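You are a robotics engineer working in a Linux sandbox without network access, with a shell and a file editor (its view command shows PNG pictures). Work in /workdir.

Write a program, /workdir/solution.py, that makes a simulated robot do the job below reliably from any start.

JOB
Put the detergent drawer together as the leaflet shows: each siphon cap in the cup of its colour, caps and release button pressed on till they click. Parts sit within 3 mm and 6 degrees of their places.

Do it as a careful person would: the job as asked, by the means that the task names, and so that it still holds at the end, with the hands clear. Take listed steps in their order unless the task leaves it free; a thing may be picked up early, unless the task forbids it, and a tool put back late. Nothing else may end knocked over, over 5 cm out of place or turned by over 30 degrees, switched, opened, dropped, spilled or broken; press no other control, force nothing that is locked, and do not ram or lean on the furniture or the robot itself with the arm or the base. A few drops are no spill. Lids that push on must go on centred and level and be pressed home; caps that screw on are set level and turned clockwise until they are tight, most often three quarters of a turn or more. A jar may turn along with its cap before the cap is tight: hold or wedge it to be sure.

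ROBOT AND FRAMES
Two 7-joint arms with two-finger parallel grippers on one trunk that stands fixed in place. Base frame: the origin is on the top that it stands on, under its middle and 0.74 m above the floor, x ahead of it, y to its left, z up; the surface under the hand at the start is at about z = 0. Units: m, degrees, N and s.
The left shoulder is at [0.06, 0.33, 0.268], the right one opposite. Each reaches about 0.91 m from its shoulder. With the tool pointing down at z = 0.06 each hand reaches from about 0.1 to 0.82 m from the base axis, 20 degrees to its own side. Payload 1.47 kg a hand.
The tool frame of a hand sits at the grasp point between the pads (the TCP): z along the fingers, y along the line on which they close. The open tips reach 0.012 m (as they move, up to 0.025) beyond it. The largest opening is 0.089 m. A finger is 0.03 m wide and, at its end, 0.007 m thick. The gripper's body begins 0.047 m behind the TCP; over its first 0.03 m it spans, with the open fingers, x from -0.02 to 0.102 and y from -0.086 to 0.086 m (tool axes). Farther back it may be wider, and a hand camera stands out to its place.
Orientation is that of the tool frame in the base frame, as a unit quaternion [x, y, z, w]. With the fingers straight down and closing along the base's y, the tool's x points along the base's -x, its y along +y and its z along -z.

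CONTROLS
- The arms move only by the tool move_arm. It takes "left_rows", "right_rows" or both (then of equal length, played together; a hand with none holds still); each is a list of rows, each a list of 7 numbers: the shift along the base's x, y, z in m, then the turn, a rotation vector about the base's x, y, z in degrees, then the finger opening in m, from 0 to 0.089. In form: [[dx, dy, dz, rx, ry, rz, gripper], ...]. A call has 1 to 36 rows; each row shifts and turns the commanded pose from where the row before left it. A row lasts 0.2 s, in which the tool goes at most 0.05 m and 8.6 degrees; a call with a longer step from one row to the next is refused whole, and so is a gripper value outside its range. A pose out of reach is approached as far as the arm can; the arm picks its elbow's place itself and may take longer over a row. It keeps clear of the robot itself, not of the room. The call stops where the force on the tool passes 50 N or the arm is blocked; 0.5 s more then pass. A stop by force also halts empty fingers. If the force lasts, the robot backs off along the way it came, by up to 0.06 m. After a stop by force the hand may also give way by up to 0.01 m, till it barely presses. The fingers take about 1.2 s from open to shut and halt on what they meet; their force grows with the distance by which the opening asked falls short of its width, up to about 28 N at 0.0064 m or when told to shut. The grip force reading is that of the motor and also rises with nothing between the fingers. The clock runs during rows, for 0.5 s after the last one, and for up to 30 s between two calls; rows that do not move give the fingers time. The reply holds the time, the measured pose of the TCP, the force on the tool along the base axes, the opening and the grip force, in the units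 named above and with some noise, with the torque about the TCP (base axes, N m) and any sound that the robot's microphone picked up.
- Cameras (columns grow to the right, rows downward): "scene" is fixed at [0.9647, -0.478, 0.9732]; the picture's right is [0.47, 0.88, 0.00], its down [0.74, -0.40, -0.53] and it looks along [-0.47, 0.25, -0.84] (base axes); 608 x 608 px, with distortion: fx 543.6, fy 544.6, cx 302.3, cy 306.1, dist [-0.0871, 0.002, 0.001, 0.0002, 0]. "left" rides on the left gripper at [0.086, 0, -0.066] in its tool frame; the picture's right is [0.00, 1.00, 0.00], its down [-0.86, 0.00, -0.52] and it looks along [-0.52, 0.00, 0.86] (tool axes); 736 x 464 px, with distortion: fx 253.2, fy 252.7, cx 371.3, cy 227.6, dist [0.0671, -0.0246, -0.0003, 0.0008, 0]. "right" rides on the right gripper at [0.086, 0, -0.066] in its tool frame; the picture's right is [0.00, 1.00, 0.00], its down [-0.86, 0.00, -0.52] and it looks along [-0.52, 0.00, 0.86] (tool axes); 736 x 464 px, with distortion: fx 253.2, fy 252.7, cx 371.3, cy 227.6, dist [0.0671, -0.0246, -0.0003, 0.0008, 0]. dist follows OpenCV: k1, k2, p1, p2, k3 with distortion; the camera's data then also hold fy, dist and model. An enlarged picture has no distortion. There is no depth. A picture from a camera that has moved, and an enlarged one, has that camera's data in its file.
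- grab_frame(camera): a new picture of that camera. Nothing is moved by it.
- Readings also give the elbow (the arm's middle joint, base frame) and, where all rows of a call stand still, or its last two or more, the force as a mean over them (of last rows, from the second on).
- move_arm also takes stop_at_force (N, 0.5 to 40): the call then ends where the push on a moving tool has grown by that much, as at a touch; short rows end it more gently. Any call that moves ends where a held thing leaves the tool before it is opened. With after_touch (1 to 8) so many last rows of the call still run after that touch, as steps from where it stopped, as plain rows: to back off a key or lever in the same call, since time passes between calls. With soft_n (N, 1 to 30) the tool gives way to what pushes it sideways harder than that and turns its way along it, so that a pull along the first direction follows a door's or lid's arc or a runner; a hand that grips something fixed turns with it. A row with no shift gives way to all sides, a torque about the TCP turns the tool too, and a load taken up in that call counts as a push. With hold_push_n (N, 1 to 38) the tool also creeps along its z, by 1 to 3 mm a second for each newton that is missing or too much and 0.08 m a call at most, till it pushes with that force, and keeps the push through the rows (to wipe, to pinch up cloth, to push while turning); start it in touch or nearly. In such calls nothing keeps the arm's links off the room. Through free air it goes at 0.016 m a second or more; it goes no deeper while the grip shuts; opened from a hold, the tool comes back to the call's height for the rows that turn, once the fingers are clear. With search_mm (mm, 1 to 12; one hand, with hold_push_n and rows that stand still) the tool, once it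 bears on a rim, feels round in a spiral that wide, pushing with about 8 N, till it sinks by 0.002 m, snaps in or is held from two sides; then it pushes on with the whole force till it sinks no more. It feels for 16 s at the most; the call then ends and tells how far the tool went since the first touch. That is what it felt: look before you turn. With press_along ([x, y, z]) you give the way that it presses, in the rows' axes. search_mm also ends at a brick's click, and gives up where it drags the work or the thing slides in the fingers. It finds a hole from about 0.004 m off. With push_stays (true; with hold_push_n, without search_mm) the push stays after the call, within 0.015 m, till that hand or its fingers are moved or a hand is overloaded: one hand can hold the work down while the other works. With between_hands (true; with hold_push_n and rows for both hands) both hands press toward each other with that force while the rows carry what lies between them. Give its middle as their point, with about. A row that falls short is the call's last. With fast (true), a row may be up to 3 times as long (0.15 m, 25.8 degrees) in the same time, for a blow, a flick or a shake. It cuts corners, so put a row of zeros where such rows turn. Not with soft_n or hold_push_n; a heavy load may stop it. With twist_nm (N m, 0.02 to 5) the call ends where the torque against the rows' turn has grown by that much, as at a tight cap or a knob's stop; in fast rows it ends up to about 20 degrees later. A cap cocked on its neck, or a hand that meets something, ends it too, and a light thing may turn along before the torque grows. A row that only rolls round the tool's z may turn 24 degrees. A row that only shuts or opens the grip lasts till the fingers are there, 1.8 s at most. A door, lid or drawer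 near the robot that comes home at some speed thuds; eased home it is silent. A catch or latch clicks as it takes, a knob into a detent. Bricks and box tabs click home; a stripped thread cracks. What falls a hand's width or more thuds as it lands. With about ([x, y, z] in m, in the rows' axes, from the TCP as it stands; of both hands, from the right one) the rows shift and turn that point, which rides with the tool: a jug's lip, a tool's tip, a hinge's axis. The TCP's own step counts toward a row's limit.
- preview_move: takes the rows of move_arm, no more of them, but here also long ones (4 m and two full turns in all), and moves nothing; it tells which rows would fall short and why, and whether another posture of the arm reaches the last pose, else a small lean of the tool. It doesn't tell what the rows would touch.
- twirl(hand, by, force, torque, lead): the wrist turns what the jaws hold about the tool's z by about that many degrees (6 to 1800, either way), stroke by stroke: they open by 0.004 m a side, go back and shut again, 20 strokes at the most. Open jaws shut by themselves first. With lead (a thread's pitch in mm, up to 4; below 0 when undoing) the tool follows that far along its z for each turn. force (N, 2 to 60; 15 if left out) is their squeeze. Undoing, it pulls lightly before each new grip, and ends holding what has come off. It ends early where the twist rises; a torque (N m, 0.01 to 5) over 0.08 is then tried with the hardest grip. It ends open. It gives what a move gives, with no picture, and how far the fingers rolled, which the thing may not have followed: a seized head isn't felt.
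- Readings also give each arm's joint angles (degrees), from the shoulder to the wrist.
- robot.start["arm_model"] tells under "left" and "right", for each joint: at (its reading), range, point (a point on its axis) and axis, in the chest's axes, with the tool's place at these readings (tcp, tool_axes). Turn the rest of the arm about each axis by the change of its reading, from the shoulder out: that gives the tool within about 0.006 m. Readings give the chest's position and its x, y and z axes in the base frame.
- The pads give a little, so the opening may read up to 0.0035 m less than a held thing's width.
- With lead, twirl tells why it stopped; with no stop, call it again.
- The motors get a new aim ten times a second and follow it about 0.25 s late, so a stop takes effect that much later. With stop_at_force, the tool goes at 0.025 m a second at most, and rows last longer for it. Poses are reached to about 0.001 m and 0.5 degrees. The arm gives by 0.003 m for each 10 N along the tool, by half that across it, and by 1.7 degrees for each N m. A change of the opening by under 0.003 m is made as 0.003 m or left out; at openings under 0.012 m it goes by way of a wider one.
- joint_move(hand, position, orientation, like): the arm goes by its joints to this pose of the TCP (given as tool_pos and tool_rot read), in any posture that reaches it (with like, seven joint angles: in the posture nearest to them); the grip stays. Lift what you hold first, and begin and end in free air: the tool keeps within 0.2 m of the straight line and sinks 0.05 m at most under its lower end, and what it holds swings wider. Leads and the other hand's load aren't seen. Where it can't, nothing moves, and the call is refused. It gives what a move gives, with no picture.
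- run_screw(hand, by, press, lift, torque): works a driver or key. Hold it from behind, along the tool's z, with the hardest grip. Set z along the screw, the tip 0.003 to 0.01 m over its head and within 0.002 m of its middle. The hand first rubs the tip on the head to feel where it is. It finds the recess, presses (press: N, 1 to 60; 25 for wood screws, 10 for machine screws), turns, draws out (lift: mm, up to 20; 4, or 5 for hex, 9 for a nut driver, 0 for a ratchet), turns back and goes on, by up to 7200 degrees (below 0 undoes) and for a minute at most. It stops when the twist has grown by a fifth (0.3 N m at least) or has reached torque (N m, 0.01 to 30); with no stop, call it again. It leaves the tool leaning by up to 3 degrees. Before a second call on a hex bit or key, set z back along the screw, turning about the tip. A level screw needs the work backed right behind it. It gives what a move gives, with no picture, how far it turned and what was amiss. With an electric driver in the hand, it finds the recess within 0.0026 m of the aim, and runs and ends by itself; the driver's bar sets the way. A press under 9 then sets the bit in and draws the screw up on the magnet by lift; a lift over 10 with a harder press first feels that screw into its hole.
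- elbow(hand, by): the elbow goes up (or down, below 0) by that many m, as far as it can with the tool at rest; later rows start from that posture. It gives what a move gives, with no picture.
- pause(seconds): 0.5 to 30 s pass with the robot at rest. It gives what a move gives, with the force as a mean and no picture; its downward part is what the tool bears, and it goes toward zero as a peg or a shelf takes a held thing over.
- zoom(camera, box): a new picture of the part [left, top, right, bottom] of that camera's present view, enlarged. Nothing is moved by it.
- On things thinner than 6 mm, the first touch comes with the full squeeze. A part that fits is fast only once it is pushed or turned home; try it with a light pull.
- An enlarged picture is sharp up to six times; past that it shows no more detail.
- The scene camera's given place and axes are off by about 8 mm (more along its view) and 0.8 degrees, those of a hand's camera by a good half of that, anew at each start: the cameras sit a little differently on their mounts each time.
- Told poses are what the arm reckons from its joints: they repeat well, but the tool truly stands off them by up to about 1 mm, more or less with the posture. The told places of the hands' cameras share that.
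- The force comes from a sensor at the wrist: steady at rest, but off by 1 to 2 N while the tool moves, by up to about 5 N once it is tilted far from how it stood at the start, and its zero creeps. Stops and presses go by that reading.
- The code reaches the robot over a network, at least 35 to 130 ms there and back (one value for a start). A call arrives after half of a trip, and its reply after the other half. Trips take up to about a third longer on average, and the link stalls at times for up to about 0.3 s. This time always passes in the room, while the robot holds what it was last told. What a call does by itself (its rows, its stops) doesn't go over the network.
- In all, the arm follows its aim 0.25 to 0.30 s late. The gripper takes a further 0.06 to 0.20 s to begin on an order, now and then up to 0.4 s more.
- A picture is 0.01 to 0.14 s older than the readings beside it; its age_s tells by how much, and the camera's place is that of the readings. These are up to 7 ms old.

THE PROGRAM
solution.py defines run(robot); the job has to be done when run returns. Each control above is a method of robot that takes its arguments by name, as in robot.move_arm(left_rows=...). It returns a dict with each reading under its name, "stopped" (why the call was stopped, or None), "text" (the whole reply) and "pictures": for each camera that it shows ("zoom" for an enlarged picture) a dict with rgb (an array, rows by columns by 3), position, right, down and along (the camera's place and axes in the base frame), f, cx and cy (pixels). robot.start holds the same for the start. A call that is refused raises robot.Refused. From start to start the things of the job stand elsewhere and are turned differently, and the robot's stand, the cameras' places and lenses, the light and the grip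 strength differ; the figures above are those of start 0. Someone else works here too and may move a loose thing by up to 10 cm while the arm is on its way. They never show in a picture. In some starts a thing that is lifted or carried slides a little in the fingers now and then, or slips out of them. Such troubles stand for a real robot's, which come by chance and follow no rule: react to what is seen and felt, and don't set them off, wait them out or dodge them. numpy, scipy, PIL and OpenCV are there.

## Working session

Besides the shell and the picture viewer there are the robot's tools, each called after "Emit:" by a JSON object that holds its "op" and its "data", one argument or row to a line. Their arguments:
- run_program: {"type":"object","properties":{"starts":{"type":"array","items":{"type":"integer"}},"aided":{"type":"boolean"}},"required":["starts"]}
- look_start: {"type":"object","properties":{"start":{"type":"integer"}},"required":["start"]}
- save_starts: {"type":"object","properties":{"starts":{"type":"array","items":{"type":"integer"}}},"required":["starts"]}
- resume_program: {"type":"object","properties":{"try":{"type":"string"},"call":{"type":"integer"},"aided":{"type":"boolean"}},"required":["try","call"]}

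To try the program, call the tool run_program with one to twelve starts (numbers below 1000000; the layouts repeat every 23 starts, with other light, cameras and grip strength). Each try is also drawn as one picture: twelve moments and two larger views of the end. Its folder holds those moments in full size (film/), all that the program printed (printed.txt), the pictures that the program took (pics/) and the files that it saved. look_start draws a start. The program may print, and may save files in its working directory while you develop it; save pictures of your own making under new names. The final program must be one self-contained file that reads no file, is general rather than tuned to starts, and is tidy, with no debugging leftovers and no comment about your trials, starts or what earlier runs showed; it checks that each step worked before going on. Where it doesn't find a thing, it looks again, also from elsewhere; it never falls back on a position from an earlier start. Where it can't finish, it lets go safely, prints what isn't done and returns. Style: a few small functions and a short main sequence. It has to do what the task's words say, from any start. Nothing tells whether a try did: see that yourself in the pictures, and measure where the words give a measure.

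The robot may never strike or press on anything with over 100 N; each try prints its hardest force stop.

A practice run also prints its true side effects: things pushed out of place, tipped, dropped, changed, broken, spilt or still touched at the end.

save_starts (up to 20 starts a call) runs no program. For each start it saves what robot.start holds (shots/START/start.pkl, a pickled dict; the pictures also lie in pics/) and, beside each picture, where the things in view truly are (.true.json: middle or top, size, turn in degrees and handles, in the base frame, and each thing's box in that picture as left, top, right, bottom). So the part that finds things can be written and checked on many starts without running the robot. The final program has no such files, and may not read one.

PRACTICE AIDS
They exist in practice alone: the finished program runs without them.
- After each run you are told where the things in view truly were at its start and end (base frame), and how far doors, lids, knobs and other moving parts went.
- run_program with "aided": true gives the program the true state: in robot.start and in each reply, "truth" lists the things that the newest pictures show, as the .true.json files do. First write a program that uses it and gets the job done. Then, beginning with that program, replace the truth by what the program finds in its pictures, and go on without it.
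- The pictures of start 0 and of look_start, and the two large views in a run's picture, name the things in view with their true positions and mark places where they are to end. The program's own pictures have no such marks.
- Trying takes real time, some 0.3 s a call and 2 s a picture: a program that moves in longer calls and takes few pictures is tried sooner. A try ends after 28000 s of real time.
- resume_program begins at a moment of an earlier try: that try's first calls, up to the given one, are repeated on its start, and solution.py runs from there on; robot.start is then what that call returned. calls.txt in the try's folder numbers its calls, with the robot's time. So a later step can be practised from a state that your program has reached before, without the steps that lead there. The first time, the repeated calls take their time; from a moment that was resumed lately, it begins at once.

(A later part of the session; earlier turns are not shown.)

```bash
cd /workdir && ls && wc -l src/*.py && cat build.sh && cat src/a_base.py
```

```text
__pycache__
build.sh
dev.py
pics
runs
shots
sol.py
solution.py
src
start0
tmp
   306 src/a_base.py
   304 src/b_robot.py
   388 src/c_vision.py
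   311 src/d_scene.py
   195 src/e_plan.py
   242 src/f_job.py
   119 src/tail.py
  1865 total
#!/bin/sh
cd /workdir; cat src/[a-z]_*.py > sol.py; cat sol.py src/tail.py > solution.py
"""Puts the detergent drawer together as its leaflet shows. Lengths are in mm, angles in degrees.

Each part is found by fitting a model of its edges to the hand camera's pictures. A grasp is planned that suits
both where the part lies and where it belongs, with a set-down between if need be. The part is lined up in the
hand against the drawer, lowered by feel, and checked by sight.
"""
import contextlib
import itertools
import time
from collections import namedtuple

import cv2
import numpy as np
from scipy.optimize import least_squares
from scipy.spatial import ConvexHull
from scipy.spatial.transform import Rotation

# ---------------------------------------------------------------- geometry

X, Y, Z = np.eye(3)
CORNERS = np.array(list(itertools.product((-1, 1), repeat=3)))
inv = np.linalg.inv
chance = np.random.default_rng(0)


class Setback(Exception):
    """A step did not work."""


class OutOfReach(Setback):
    """The working arm cannot take a part where it lies."""


def norm(v):
    return np.sqrt((v * v).sum(-1))


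def unit(v):
    return v / np.maximum(norm(v), 1e-9)[..., None]


def pose(place=(0, 0, 0), turn=(0, 0, 0)):
    """4 x 4 matrices from places and rotation vectors."""
    place, turn = np.broadcast_arrays(np.asarray(place, float), np.asarray(turn, float))
    T = np.zeros(place.shape[:-1] + (4, 4))
    T[..., :3, :3] = Rotation.from_rotvec(np.radians(turn).reshape(-1, 3)).as_matrix().reshape(place.shape + (3,))
    T[..., :3, 3], T[..., 3, 3] = place, 1
    return T


def spins(step, axis=Z):
    return pose(turn=np.arange(0, 360, step)[:, None] * axis)


def raised(T, height):
    return pose(np.multiply.outer(height, Z)) @ T


def carry(T, points):
    return points @ T[..., :3, :3].swapaxes(-1, -2) + T[..., None, :3, 3]


def difference(A, B):
    """The shift and the turn, in the base's axes, that take pose A to pose B."""
    R = B[..., :3, :3] @ A[..., :3, :3].swapaxes(-1, -2)
    turn = np.degrees(Rotation.from_matrix(R.reshape(-1, 3, 3)).as_rotvec()).reshape(R.shape[:-1])
    return B[..., :3, 3] - A[..., :3, 3], turn


def moved(T, shift, turn, about):
    """Pose T turned about a point and shifted, in the base's axes."""
    return pose(about + shift, turn) @ pose(-about) @ T


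def as_boxes(rows):
    """Rows of (x0, x1, y0, y1, z0, z1) as rows of (middle, half size)."""
    ends = np.array([row[:6] for row in rows], float).reshape(-1, 3, 2)
    return np.stack([ends.mean(2), np.ptp(ends, axis=2) / 2], 1)


def corners(boxes):
    return (boxes[:, :1] + boxes[:, 1:] * CORNERS).reshape(-1, 3)


def bounds(points):
    return as_boxes([np.c_[points.min(0), points.max(0)].ravel()])


def box_gap(boxes, T, others):
    """How far the boxes, placed by each pose T, stay from the other boxes at least."""
    own = T[:, :3, :3].swapaxes(1, 2)
    crossed = unit(np.cross(own[:, :, None], np.eye(3)).reshape(-1, 9, 3) + 1e-6)
    axes = np.concatenate([own, np.broadcast_to(np.eye(3), own.shape), crossed], 1).swapaxes(1, 2)
    apart = abs((carry(T, boxes[:, 0]) @ axes)[:, :, None] - (others[:, 0] @ axes)[:, None])
    return (apart - (boxes[:, 1] @ abs(own @ axes))[:, :, None] - (others[:, 1] @ abs(axes))[:, None]).max(3).min((1, 2))


def ball_gap(points, radii, boxes):
    """How far each set of balls stays from the boxes."""
    return np.min([(norm(np.maximum(abs(points - middle) - half, 0)) - radii).min(-1) for middle, half in boxes], 0)


def hidden(points, eye, boxes):
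    """Which points have one of the boxes between them and the eye."""
    slope = 1 / (eye - points + 1e-9)[:, None]
    middle, half = (boxes[:, 0] - points[:, None]) * slope, (boxes[:, 1] - .45) * abs(slope)
    enter, leave = (middle - half).max(2), (middle + half).min(2)
    return (enter < leave) & (leave > 0) & (enter < 1)


# ---------------------------------------------------------------- the things

def box_edges(boxes, bevels):
    """Points along the boxes' edges, as rows of (point, stretch of edge, normal, normal, radius, box number)."""
    for number, ((middle, half), bevel) in enumerate(zip(boxes, bevels)):
        for axis, i, j in itertools.product(range(3), (-1, 1), (-1, 1)):
            along, u, v = np.roll(np.eye(3), -axis, 0)
            count = int(np.clip(half[axis] / 2, 1, 25))
            for t in (np.arange(count) + .5) / count * 2 - 1:
                point = middle + (half - bevel) * (t * along + i * u + j * v)
                beside = point + (bevel + .4 * np.array([[1, -1], [-1, 1], [1, 1]])) @ [i * u, j * v]
                if not (abs(beside[:, None] - boxes[:, 0]) < boxes[:, 1]).all(2).any():
                    yield [*point, *along * 2 * half / count, *i * u, *j * v, bevel, number]


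def round_edges(x, y, outline):
    """The same for the rims and flanks of a turned shape, whose outline is a list of (radius, z)."""
    steps = unit(np.diff(outline, axis=0))
    for (radius, z), before, after in zip(outline[1:], steps, steps[1:]):
        if before[0] * after[1] > before[1] * after[0]:
            for out in spins(15)[:, :3, 0]:
                yield [*[x, y, z] + radius * out, *np.cross(Z, out) * radius / 3, *before[1] * out - before[0] * Z,
                       *after[1] * out - after[0] * Z, 0, -1]
    for (radius, low), (upper, high) in zip(outline, outline[1:]):
        if radius == upper:
            for z, i, j in itertools.product(np.arange(low + 1.5, high, 3), (-1, 1), (-1, 1)):
                yield [x, y, z, *3 * Z, *i * X, *j * Y, radius, -2]


class Thing:
    """A shape of bevelled boxes and turned pieces.

    T is its pose when last seen, and its riders move with it. A thing that is astray may lie in any way.
    """

    def __init__(self, name, colour, boxes=(), rounds=(), symmetry=360):
        self.name, self.colour = name, colour
        self.T, self.known, self.astray, self.riders = None, False, False, []
        self.twins = spins(symmetry)
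        shafts = [(x, y, r, low, top) for x, y, outline in rounds
                  for (r, low), (upper, _), (_, top) in zip(outline, outline[1:], outline[2:]) if r == upper and top > low]
        self.boxes, self.cores = (as_boxes([*boxes, *[(x - k * r, x + k * r, y - k * r, y + k * r, low, top)
                                                      for x, y, r, low, top in shafts]]) for k in (1, .7))
        self.solids = [corners(box[None]) for box in self.boxes[:len(boxes)]]
        self.solids += [np.vstack([r * spins(30)[:, :3, 0] + [x, y, z] for z in (low, high)]) for x, y, r, low, high in shafts]
        self.edges = np.array([*box_edges(self.boxes[:len(boxes)], [box[6] for box in boxes]),
                               *[row for shape in rounds for row in round_edges(*shape)]])
        self.outer = bounds(corners(self.boxes))
        self.middle, self.radius = self.outer[0, 0], norm(self.outer[0, 1])
        self.rests = self.stable_rests()

    def stable_rests(self):
        """The different poses in which the thing can stay on a table, upright first."""
        weight = np.average(self.boxes[:, 0], 0, self.boxes[:, 1].prod(1))
        planes = ConvexHull(corners(self.boxes)).equations
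        rests = []
        for *down, offset in sorted(planes.tolist(), key=lambda plane: (round(plane[2], 3), plane[0])):
            rest = pose(-offset * Z, np.degrees(Rotation.align_vectors([-Z], [down])[0].as_rotvec()))
            height = carry(rest, weight)[0, 2]
            foot = weight + height * (np.array(down) + .13 * spins(45)[:, :3, 0] @ rest[:3, :3])
            known = any((self.twins[:, :3, :3] @ down @ -other[2, :3]).max() > .999 for other in rests)
            if (foot @ planes[:, :3].T + planes[:, 3]).max() < .01 and not known:
                rests.append(rest)
        return rests

    def centre(self, T=None):
        return carry(self.T if T is None else T, self.middle)[..., 0, :]

    def seen_at(self, T):
        for rider in self.riders:
            rider.T = T @ inv(self.T) @ rider.T
        self.T, self.known = T, True

    def twin(self, T, near):
        """Of the poses that are the same as T by symmetry, the one most like near."""
        options = T @ self.twins
        return options[(options[:, :3, :3] * near[:3, :3]).sum((1, 2)).argmax()]

    def flips(self, T):
        """Pose T, and the thing turned end for end in that place."""
        return T @ pose(self.middle, [0 * Z, 180 * X, 180 * Y, 180 * Z][:4 if len(self.twins) == 1 else 2]) @ pose(-self.middle)

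    def apart(self, A, B):
        """How far the thing's corners lie apart in two poses."""
        return norm(carry(A - self.twin(B, A), corners(self.outer))).max()

    def edges_facing(self, eyes, rows=slice(None)):
        """For eyes in the thing's frame: its edge points, their normals, which are outline, and which face the eye."""
        points, tangents, first, second = self.edges[rows, :12].reshape(-1, 4, 3).swapaxes(0, 1)
        radius, number = self.edges[rows, 12:].T
        rays = unit(points - eyes)
        facing = (first * rays).sum(-1), (second * rays).sum(-1)
        outline = facing[0] * facing[1] < 0
        across = unit(np.cross(tangents, rays))
        across *= np.sign((across * (first + second)).sum(-1))[..., None]
        normals = np.where(outline[..., None], across, unit(first + second))
        return points + radius[:, None] * normals, normals, outline, outline | (np.maximum(*facing) < -.1) & (number > -2) & (radius < 2)

    def edges_seen(self, T, eye):
        """At pose T: the edge points that show from the eye, their tangents and normals, and which are outline."""
        eye = carry(inv(T), eye)[0]
        points, normals, outline, shown = self.edges_facing(eye)
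        shown &= ~(hidden(points + .2 * normals, eye, self.cores) & (self.edges[:, 13:] != np.arange(len(self.cores)))).any(1)
        return carry(T, points[shown]), self.edges[shown, 3:6] @ T[:3, :3].T, normals[shown] @ T[:3, :3].T, outline[shown]


class Part(Thing):
    """A thing to be fitted.

    seat is its place in the frame of its host, entry how high over the seat it first meets the host, and drop how
    high over the seat it may be let go. Each handle is a closing axis, a box by which the part can be held, and a cost.
    """

    def __init__(self, name, colour, host, seat, entry, drop, handles, clicks=False, **shape):
        super().__init__(name, colour, **shape)
        self.host, self.seat, self.entry, self.drop, self.handles, self.clicks = host, seat, entry, drop, handles, clicks
        self.stands = list(self.rests)

    def home(self):
        return self.host.T @ self.seat


def tray(x, y, height, floor):
    return [(-x, 3 - x, -y, y, 0, height, .5), (x - 3, x, -y, y, 0, height, .5), (3 - x, x - 3, -y, 3 - y, 0, height, .5),
            (3 - x, x - 3, y - 3, y, 0, height, .5), (3 - x, x - 3, 3 - y, y - 3, 0, floor, .5)]


def post(radius, low, high):
    return [(radius, low), (radius, high - 1), (radius - 1, high)]


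def make_drawer():
    boxes = tray(100, 60, 46, 4) + [(x - 1.5, x + 1.5, 9, 57, 4, 16, .5) for x in (54, -6, -90)]
    for s in (-1, 1):
        boxes += [(91 * end, 97 * end, 2.4 * s, 5.4 * s, 4, 46, .5) for end in (-1, 1)]
        boxes += [(40 + 2.4 * s, 40 + 5.4 * s, -57, -51, 4, 46, .5), (40 + 2.4 * s, 40 + 5.4 * s, -51, -8, 4, 14, .5),
                  (-104, -100, 36 * s - 3, 36 * s + 3, 0, 42, .5), (-107, -104, 36 * s - 7, 36 * s + 7, 0, 42, .5)]
    drawer = Thing('drawer', 'white', boxes, [(76, 31, post(9, 4, 26) + post(4, 26, 38) + [(0, 38)])])
    del drawer.rests[1:]
    return drawer


def make_block():
    rails = [(-60, 60, y + 2.4 * s, y + 9 * s, 8, 20, .5) for y in (-22, 22) for s in (-1, 1)]
    return Thing('block', 'table', [(-75, 75, -36, 36, 0, 8, .5), *rails], symmetry=180)


def make_plate(name, colour, drawer, seat, x, height, tab, top):
    boxes = [(-x, x, -2, 2, 0, height, .5), (-tab, tab, -2, 2, height, top, .5)]
    handles = [(0, boxes[1], 0), (1, (-tab, tab, -2, 2, 0, top), 4), (2, (-tab, tab, -2, 2, 0, top), 3)] + [(0, boxes[0], 2)] * (x < 40)
    part = Part(name, colour, drawer, seat, 42, 12, handles, boxes=boxes, symmetry=180)
    part.rests.insert(0, pose(8 * Z))
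    return part


def make_cup(name, colour, drawer, seat, x, stem):
    handles = [(0, (s * x, s * (x - 3), -16, 16, 14, 32), 0) for s in (-1, 1)] + [(1, (stem - 4, stem + 4, -4, 4, 8, 25), 0)]
    handles += [(axis, (-x, x, -26.5, 26.5, 0, 32), 1) for axis in (0, 1)]
    shape = dict(boxes=tray(x, 26.5, 32, 3), rounds=[(stem, 0, post(4, 3, 26) + [(0, 26)])])
    return Part(name, colour, drawer, seat, 56, 9, handles, **shape)


def make_cap(name, colour, host, seat, radius, length, entry):
    outline = [(4.3, 3), (4.3, .9), (5.2, 0), (radius, 0), (radius, length - 1.5), (radius - 1.5, length), (0, length)]
    handles = [(1, (-4, 4, -radius, radius, length - 20, length - 1.5), 0), (1, (-4, 4, -radius, radius, 0, 20), 3)]
    return Part(name, colour, host, seat, entry, 9, handles, clicks=True, rounds=[(0, 0, outline)], symmetry=1)


def make_cover(drawer):
    boxes = [(-70, 70, -26.5, 26.5, 0, 4, 0), (1, 7, -18, 18, 4, 18, 1.3)]
    holes = [(x, 0, [(r + 1, 4), (r, 4), (r, 3)]) for x, r in ((-54, 8.7), (-22, 14.8), (28, 11.8), (55, 8.7))]
    handles = [(0, boxes[1], 0), (1, boxes[1], 3)] + [(1, (x - 20, x + 20, -26.5, 26.5, 0, 4), 3) for x in (-50, 0, 50)]
    return Part('cover', 'white', drawer, pose([-18, 29.5, 36]), 24, 6, handles, boxes=boxes, rounds=holes)


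def make_front(drawer):
    boxes = [(-12, 0, -70, 70, 0, 58, 2.5), (-19, -12, -40, 40, 42, 50, 1)]
    for y in (-36, 36):
        boxes += [(0, 7, y + 3.6 * s, y + 10.4 * s, 0, 42, 0) for s in (-1, 1)] + [(0, 7, y - 10.4, y + 10.4, 42, 45, 0)]
    handles = [(0, (-19, 0, -16, 16, 42, 50), 0)] + [(0, (-12, 0, y - 16, y + 16, 40, 56), 0) for y in (-52, 0, 52)]
    handles += [(1, boxes[1], 2), (2, (-10, -2, -16, 16, 0, 58), 2)] + [(1, (0, 7, y - 10.4, y + 10.4, 15, 45), 2) for y in (-36, 36)]
    return Part('front', 'white', drawer, pose([-107.4, 0, .5]), 46, 8, handles, boxes=boxes)


def make_parts(drawer):
    """The parts in the leaflet's order."""
    blue = make_cup('blue cup', 'blue', drawer, pose([-48, 29.5, 4]), 40, -24)
    green = make_cup('green cup', 'green', drawer, pose([24, 29.5, 4]), 28, 13)
    return [make_plate('divider', 'white', drawer, pose([0, 0, 4]), 96.5, 42, 16, 56),
            make_plate('flap', 'orange', drawer, pose([40, -29.5, 4], 90 * Z), 27, 38, 12, 54),
            blue, green,
            make_cap('blue cap', 'blue', blue, pose([-24, 0, 4]), 8, 44, 22),
            make_cap('green cap', 'green', green, pose([13, 0, 4]), 8, 44, 22),
            make_cover(drawer),
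            make_cap('button', 'red', drawer, pose([76, 31, 26]), 9, 26, 13),
            make_front(drawer)]
```

```bash
cd /workdir && cat src/b_robot.py
```

```text
# ---------------------------------------------------------------- the robot's shape

JOINT_OFFSETS = np.array([[0, 0, 0], [0, 0, 0], [0, 0, 293], [52.5, 0, 0], [-77.5, 0, 342.5], [0, 0, 0], [-76, 0, 97]])
JOINT_LOW = np.array([-172, -113, -172, 0, -172, -92, -172])
JOINT_HIGH = np.array([172, 115, 172, 177, 172, 175, 172])
SEEDS = [[swing, -10, -swing, 60, 0, 70, 0] for swing in (0, -35, 35, -70, 70)] + \
        [[s * swing, -30, -s * swing, 140, s * (190 - swing), -65, 0] for swing in (45, 75) for s in (-1, 1)]
FLANGE = pose(150 * Z, 180 * Z)
CAMERA = pose([86.3, 0, -65.9], -31.13 * Y) @ pose(turn=90 * Z)
DOWN = pose(turn=180 * Y)
HEADROOM = 90
# The right arm stretched upward, from its shoulder: link, radius and the points along the link's middle.
LINKS = [(0, 63, [(0, 0, -300)]), (0, 47, [(0, 0, -268), (0, 0, -120)]), (1, 47, [(0, 0, -100), (0, -15, 0)]),
         (2, 45, [(0, 20, 0), (0, 70, 0), (0, 70, 105), (0, 0, 110), (0, 0, 190)]), (3, 45, [(0, 0, 190), (52, 15, 293)]),
         (4, 43, [(52, 0, 293), (52, -60, 293), (-15, -45, 370), (-25, 0, 390), (-25, 0, 480)]),
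         (5, 38, [(-25, 0, 480), (-25, -65, 570), (-25, -65, 635)]),
         (6, 40, [(-25, -40, 635), (-25, 0, 635), (-101, 0, 635), (-101, 0, 720)]), (6, 38, [(-55, 0, 660)])]
MAST = [(50, [(0, 0, 0), (0, 0, 40)]), (30, [(-85, 0, 80), (60, 0, 85)]), (26, [(0, 0, 90), (-230, 0, 900)])]
HAND = as_boxes([(-20, 30, -52, 52, -155, -47), (-38, 38, -38, 38, -190, -135), (-57, -20, -20, 20, -120, -82),
                 (30, 92, -15, 15, -112, -66), (92, 109, -15, 15, -100, -82)])


def beads(radius, path):
    """Balls along a path, as rows of (x, y, z, radius)."""
    path = np.array(path, float)
    points = [np.linspace(a, b, int(norm(b - a) // 45) + 1, endpoint=False) for a, b in zip(path, path[1:])]
    return [[*point, radius] for point in np.vstack([*points, path[-1]])]


MAST_BALLS = np.array([ball for radius, path in MAST for ball in beads(radius, path)])


def fingertip(opening):
    """How far the fingers reach beyond the tool's point."""
    return np.sqrt(55 ** 2 - (opening / 2 - 8.5) ** 2) - 29.7


def hand_boxes(least, most):
    """The room that the hand takes up, in the tool's frame, while it opens from least to most."""
    near, far = least / 2, most / 2
    tip = fingertip(np.clip(17, least, most))
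    finger = [(16, near + .6, far + 7, tip - 42, tip), (8, near + 1, far + 14, tip - 42, tip - 8),
              (13, near + 1, far + 24, tip - 60, tip - 34), (13, near + 10, far + 38, tip - 75, tip - 48),
              (13, near + 20, far + 50, tip - 85, tip - 58)]
    return np.vstack([as_boxes([(-x, x, s * a, s * b, low, high) for x, a, b, low, high in finger for s in (-1, 1)]), HAND])


class Skeleton:
    """The kinematics of one arm; all methods take many postures at once."""

    def __init__(self, side):
        mirror = -1 if side == 'left' else 1
        self.base = np.array([60, -330 * mirror, 0])
        self.signs = np.array([mirror, 1, mirror, 1, mirror, 1, mirror])
        rows = np.array([[link, *ball] for link, radius, path in LINKS for ball in beads(radius, path)])
        self.link, self.radii = rows[:, 0].astype(int), rows[:, 4]
        self.middles = (rows[:, 1:4] - np.cumsum([0 * Z, *JOINT_OFFSETS], 0)[self.link]) * [1, mirror, 1]

    def frames(self, q):
        """The frames of the shoulder, the seven links and the tool."""
        q = np.radians(np.atleast_2d(q)) * self.signs
        cos, sin = np.cos(q)[..., None], np.sin(q)[..., None]
        F = np.empty((len(q), 9, 4, 4))
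        F[:, 0] = np.eye(4)
        F[:, 0, :3, 3] = self.base + 268 * Z
        for k in range(7):
            A, B = F[:, k], F[:, k + 1]
            i, j = (2, 0) if k % 2 else (0, 1)
            B[:] = A
            B[:, :3, 3] += A[:, :3, :3] @ JOINT_OFFSETS[k]
            B[..., i], B[..., j] = A[..., i] * cos[:, k] + A[..., j] * sin[:, k], A[..., j] * cos[:, k] - A[..., i] * sin[:, k]
        F[:, 8] = F[:, 7] @ FLANGE
        return F

    def balls(self, F):
        return carry(F[:, self.link], self.middles[:, None])[:, :, 0]

    def solve(self, T, q, rounds):
        """Postures near q for the tool poses T, and whether they get there within the joints' ranges."""
        for _ in range(rounds):
            F = self.frames(q)
            axes = np.stack([F[:, k + 1, :3, 2 - k % 2] for k in range(7)], 1) * self.signs[:, None]
            J = np.concatenate([np.cross(axes, F[:, 8:, :3, 3] - F[:, 1:8, :3, 3]), 300 * axes], 2)
            shift, turn = difference(F[:, 8], T)
            error = np.c_[shift, 300 * np.radians(turn)]
            step = np.degrees(J @ np.linalg.solve(J.swapaxes(1, 2) @ J + 100 * np.eye(6), error[..., None]))[..., 0]
            q = q + step / np.maximum(1, abs(step).max(1, keepdims=True) / 30)
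            q[:, :6] = np.clip(q[:, :6], JOINT_LOW[:6], JOINT_HIGH[:6])
        return q, norm(error) < 3

    def postures(self, T, now):
        """Several postures, with the elbow swung and the wrist turned over, for each tool pose."""
        out = T[:, :3, 3] - self.base
        bearing = np.degrees(np.arctan2(out[:, 1], out[:, 0])) * self.signs[0]
        q = np.array([now, *SEEDS]) + np.zeros((len(T), 1, 1))
        q[:, 1:, 0] += bearing[:, None]
        q, T = q.reshape(-1, 7), np.repeat(T, q.shape[1], 0)
        R = self.frames(q)[:, 8, :3, :3].swapaxes(1, 2) @ T[:, :3, :3]
        q[:, 6] += np.degrees(np.arctan2(R[:, 1, 0] - R[:, 0, 1], R[:, 0, 0] + R[:, 1, 1])) * self.signs[6]
        q, reached = self.solve(T, q, 14)
        q[:, 6] = (q[:, 6] + 180) % 360 - 180
        return q, reached


class Arm(Skeleton):
    """One arm of the robot. T is its tool's pose; load is the part in its fingers, and grip that part's pose there."""

    def __init__(self, robot, side):
        super().__init__(side)
        self.robot, self.side = robot, side
        self.bias, self.mount, self.cast = np.zeros(3), np.eye(4), np.zeros(2)
        self.opening, self.load, self.grip, self.held = 89, None, None, 0
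        self.other, self.room, self.barred = None, [], []
        lens = robot.start['pictures'][side]
        self.lens = lens['f'], np.array([lens['cx'], lens['cy']]), np.array(lens['rgb'].shape[1::-1])
        self.read(robot.start)

    def read(self, reply):
        self.told = 1000 * np.array(reply[f'{self.side}_tool_pos'])
        self.T = pose(self.told + self.bias, np.degrees(Rotation.from_quat(reply[f'{self.side}_tool_rot']).as_rotvec()))
        self.q = np.array(reply[f'{self.side}_joint angles'])
        self.width = 1000 * reply[f'{self.side}_gripper_width']
        text = reply.get('text', '')
        self.stopped = reply.get('stopped') or ('out of reach' if 'out of reach' in text else None)
        self.clicked = 'click' in text or 'snap' in text
        if self.load:
            self.load.T = self.T @ self.grip
            if self.width < self.held / 2:
                self.load.known, self.load.astray, self.load = False, True, None
                raise Setback('it has slipped out of the fingers')

    def rows(self, shift, turn, count):
        return {f'{self.side}_rows': [[*map(float, shift / count / 1000), *map(float, turn / count), float(self.opening) / 1000]] * count}

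    def move(self, target, speed=150, **options):
        """Moves the tool straight to a pose, at a speed in mm a second. Tells whether it went without a stop."""
        shift, turn = difference(self.T, target)
        count = int(max(norm(shift) / speed * 5, norm(turn) / 7)) + 1
        calls = (count + 35) // 36
        for _ in range(calls):
            self.read(self.robot.move_arm(**self.rows(shift / calls, turn / calls, -(-count // calls)), **options))
            if self.stopped:
                break
        return not self.stopped

    def can_dip(self, target):
        """Whether the robot itself agrees to a straight move to a pose and back."""
        shift, turn = difference(self.T, target)
        (key, there), = self.rows(shift, turn, 10).items()
        return 'fall short' not in self.robot.preview_move(**{key: there + self.rows(-shift, -turn, 10)[key]})['text']

    def wiggle(self, size, push):
        """Bears down lightly while the tool circles sideways and rocks about the vertical."""
        phase = np.arange(13) * np.pi / 3
        swell = size * np.minimum(1, 3 * np.sin(phase / 4))
        path = swell[:, None] * np.c_[np.cos(phase), np.sin(phase), np.zeros((13, 3)), .5 * np.sin(1.5 * phase)]
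        rows = [[*step[:3] / 1000, *step[3:], self.opening / 1000] for step in np.diff(path, axis=0)]
        self.read(self.robot.move_arm(**{f'{self.side}_rows': np.array(rows).tolist()}, hold_push_n=push, press_along=[0, 0, -1]))

    def open_to(self, opening):
        self.opening = min(89, opening)
        self.move(self.T)

    def boxes(self):
        """The room that the hand and its load take up."""
        hand = hand_boxes(self.width, self.width)
        return np.vstack([hand, bounds(carry(self.grip, corners(self.load.outer)))]) if self.load else hand

    def solids(self, margin):
        """The arm as convex solids, to be left out of pictures."""
        ball = 1.2 * unit(np.vstack([CORNERS, np.eye(3), -np.eye(3)]))
        hand = hand_boxes(self.width, self.width) + [0 * Z, [margin] * 3]
        return [middle + (radius + 6) * ball for *middle, radius in [*self.own_balls(), *MAST_BALLS]] + \
               [carry(self.T, corners(box[None])) for box in hand]

    def own_balls(self):
        return np.c_[self.balls(self.frames(self.q))[0], self.radii]

    def fixed_balls(self):
        """The mast, and the other arm with a berth round its moving links."""
        hand = np.c_[carry(self.other.T, np.array([[0, 0, -30], [40, 0, -100]])), [120, 105]]
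        return np.vstack([MAST_BALLS, self.other.own_balls() + np.outer(self.link > 1, [0, 0, 0, 28]), hand])

    def clearance(self, q, boxes):
        """By how much the arm and the hand's boxes keep more than their safe distance from all but the loose things."""
        F, fixed = self.frames(q), self.fixed_balls()
        tool, balls, radii, link = F[:, 8], self.balls(F), self.radii, self.link
        moving = balls[:, link > 1], radii[link > 1]

        def between(these, their_radii, those, those_radii):
            squares = (these ** 2).sum(-1)[..., None] + (those ** 2).sum(-1)[..., None, :] - 2 * these @ those.swapaxes(-1, -2)
            return (np.sqrt(abs(squares)) - their_radii[:, None] - those_radii).min((1, 2))

        near_hand = np.concatenate([balls[:, link < 4], np.broadcast_to(fixed[:, :3], (len(F), len(fixed), 3))], 1)
        gaps = [between(*moving, fixed[:, :3], fixed[:, 3]) - 22,
                between(balls[:, link > 4], radii[link > 4], balls[:, link < 3], radii[link < 3]) - 8,
                ball_gap(carry(inv(tool), near_hand), np.r_[radii[link < 4], fixed[:, 3]], boxes) - 16,
                (moving[0][..., 2] - moving[1]).min(1) - 70]
        for T, solid in self.room:
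            gaps += [ball_gap(carry(inv(T), moving[0]), moving[1], solid) - 20, box_gap(boxes, inv(T) @ tool, solid) - 6]
        self.gaps = np.array(gaps)  # DEV
        return np.min(gaps, 0)

    def reach(self, T, boxes, rise=0):
        """For each tool pose the best posture, rise above it, from which the tool can come straight down; and its cost."""
        rise = rise + np.zeros(len(T))
        tops, reached = self.postures(raised(T, rise), self.q)
        each = len(tops) // len(T)
        way = abs(tops - self.q)
        cost = np.where(reached, way.max(1) / 250 + (way[:, 4] / 130) ** 2 + (tops[:, 2] / 120) ** 2 + 2 * (tops[:, 5] < 0), np.inf)
        cost += sum(6 * (abs(tops - posture).max(1) < 25) for posture in self.barred)
        q = tops.copy()
        for share in (1, .66, .33, 0) if rise.any() else (1,):
            live = np.flatnonzero(np.isfinite(cost))
            if len(live):
                q[live], reached = self.solve(raised(T, rise * share)[live // each], q[live], 1 if share == 1 else 3)
                slack = np.minimum(q[live] - JOINT_LOW, JOINT_HIGH - q[live]).min(1)
                slack = np.minimum(slack, abs(q[live, 5]) - 10)
                gap = self.clearance(q[live], boxes)
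                strain = .4 * np.exp(-abs(slack) / 6) + .5 * np.exp(-abs(gap) / 15) + (abs(q - tops)[live].max(1) / 70) ** 2
                cost[live] += np.where(reached & (slack > 2) & (gap > 0), strain, np.inf)
        best = cost.reshape(-1, each).argmin(1) + each * np.arange(len(T))
        return tops[best], cost[best]

    def passable(self, starts, ends, steps):
        """Which straight ways through the joints keep clear of everything."""
        boxes = self.boxes()
        shares = np.linspace(0, 1, steps + 2)[1:-1, None, None]
        q = (starts + shares * (ends - starts)).reshape(-1, 7)
        lowest = carry(self.frames(q)[:, 8], corners(boxes))[..., 2].min(1)
        least = min(0, self.clearance(self.q, boxes)[0]) - 3
        return ((self.clearance(q, boxes) > least) & (lowest > HEADROOM - 12) & (lowest < 650)).reshape(steps, -1).all(0)

    def route(self, goal):
        """Postures that lead to the goal round all obstacles."""
        if self.passable(self.q, goal[None], 40)[0]:
            return [goal]
        for spread in (8, 12, 12, 20, 20, 20, 30, 30, 30, 45, 45, 45):
            ways = np.repeat([[self.q, goal]], 60, 0) + chance.normal(size=(60, 1, 7)) * spread
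            ways[:30] = ways[:30].mean(1, keepdims=True)
            ways = np.clip(ways, JOINT_LOW + 5, JOINT_HIGH - 5)
            ways = np.concatenate([np.tile(self.q, (60, 1, 1)), ways, np.tile(goal, (60, 1, 1))], 1)
            for steps, leg in itertools.product((3, 25), range(3)):
                ways = ways[self.passable(ways[:, leg], ways[:, leg + 1], steps)] if len(ways) else ways
            if len(ways):
                return list(ways[abs(np.diff(ways, axis=1)).max(2).sum(1).argmin(), 1:])
        raise Setback('no way there')

    def stride(self, goal):
        """Goes some way straight through the joints toward a posture. Tells what share of the way, 0 if the robot would not.

        Strides are kept short for the joints that twist the arm, as the robot may take another posture after a long one.
        """
        longest = 1 / np.ceil(abs(goal - self.q)[[2, 4, 5]].max() / 50 + .01)
        for share in longest / 2 ** np.arange(4):
            way = np.linspace(self.q, self.q + share * (goal - self.q), 9)
            tools = self.frames(way)[:, 8]
            places = tools[:, :3, 3]
            if norm(places - np.linspace(places[0], places[-1], 9)).max() < 130 and places[:, 2].min() > places[[0, -1], 2].min() - 30:
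                with contextlib.suppress(self.robot.Refused):
                    self.read(self.robot.joint_move(hand=self.side, position=((places[-1] - self.bias) / 1000).tolist(), like=way[-1].tolist(),
                                                    orientation=Rotation.from_matrix(tools[-1, :3, :3]).as_quat().tolist()))
                    break
        else:
            share = 0
            self.move(tools[-1])
        if self.stopped:
            raise Setback(self.stopped)
        return share * (abs(self.q - way[-1]).max() < 25)

    def rise(self):
        """Lifts the hand and its load over all loose things: straight up, or else slanting away from the arm's foot."""
        for slant in (0, 15, 30, 50):
            lowest = carry(self.T, corners(self.boxes()))[:, 2].min()
            away = slant * unit((self.T[:3, 3] - self.base) * [1, 1, 0])
            if lowest > HEADROOM - 4 or self.move(pose(away) @ raised(self.T, HEADROOM - lowest), 70):
                return
            if self.stopped != 'out of reach':
                break
        raise Setback(self.stopped)

    def withdraw(self):
        """Lifts the empty hand clear, and opens it out of the camera's way."""
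        self.rise()
        if self.width < 80:
            self.open_to(89)

    def travel(self, goal):
        """Goes to a posture. One that the robot refuses is shunned from then on."""
        self.rise()
        way, refusals = self.route(goal), 0
        for _ in range(25):
            share = 1 if abs(way[0] - self.q).max() < 1.5 else self.stride(way[0])
            way, refusals = way[share == 1:], refusals + (share == 0)
            if not way:
                return time.sleep(.3)
            if refusals > 2:
                break
            if not self.passable(self.q, way[0][None], 20)[0]:
                way = self.route(goal)
        self.barred.append(goal)
        raise Setback('no way there')
```

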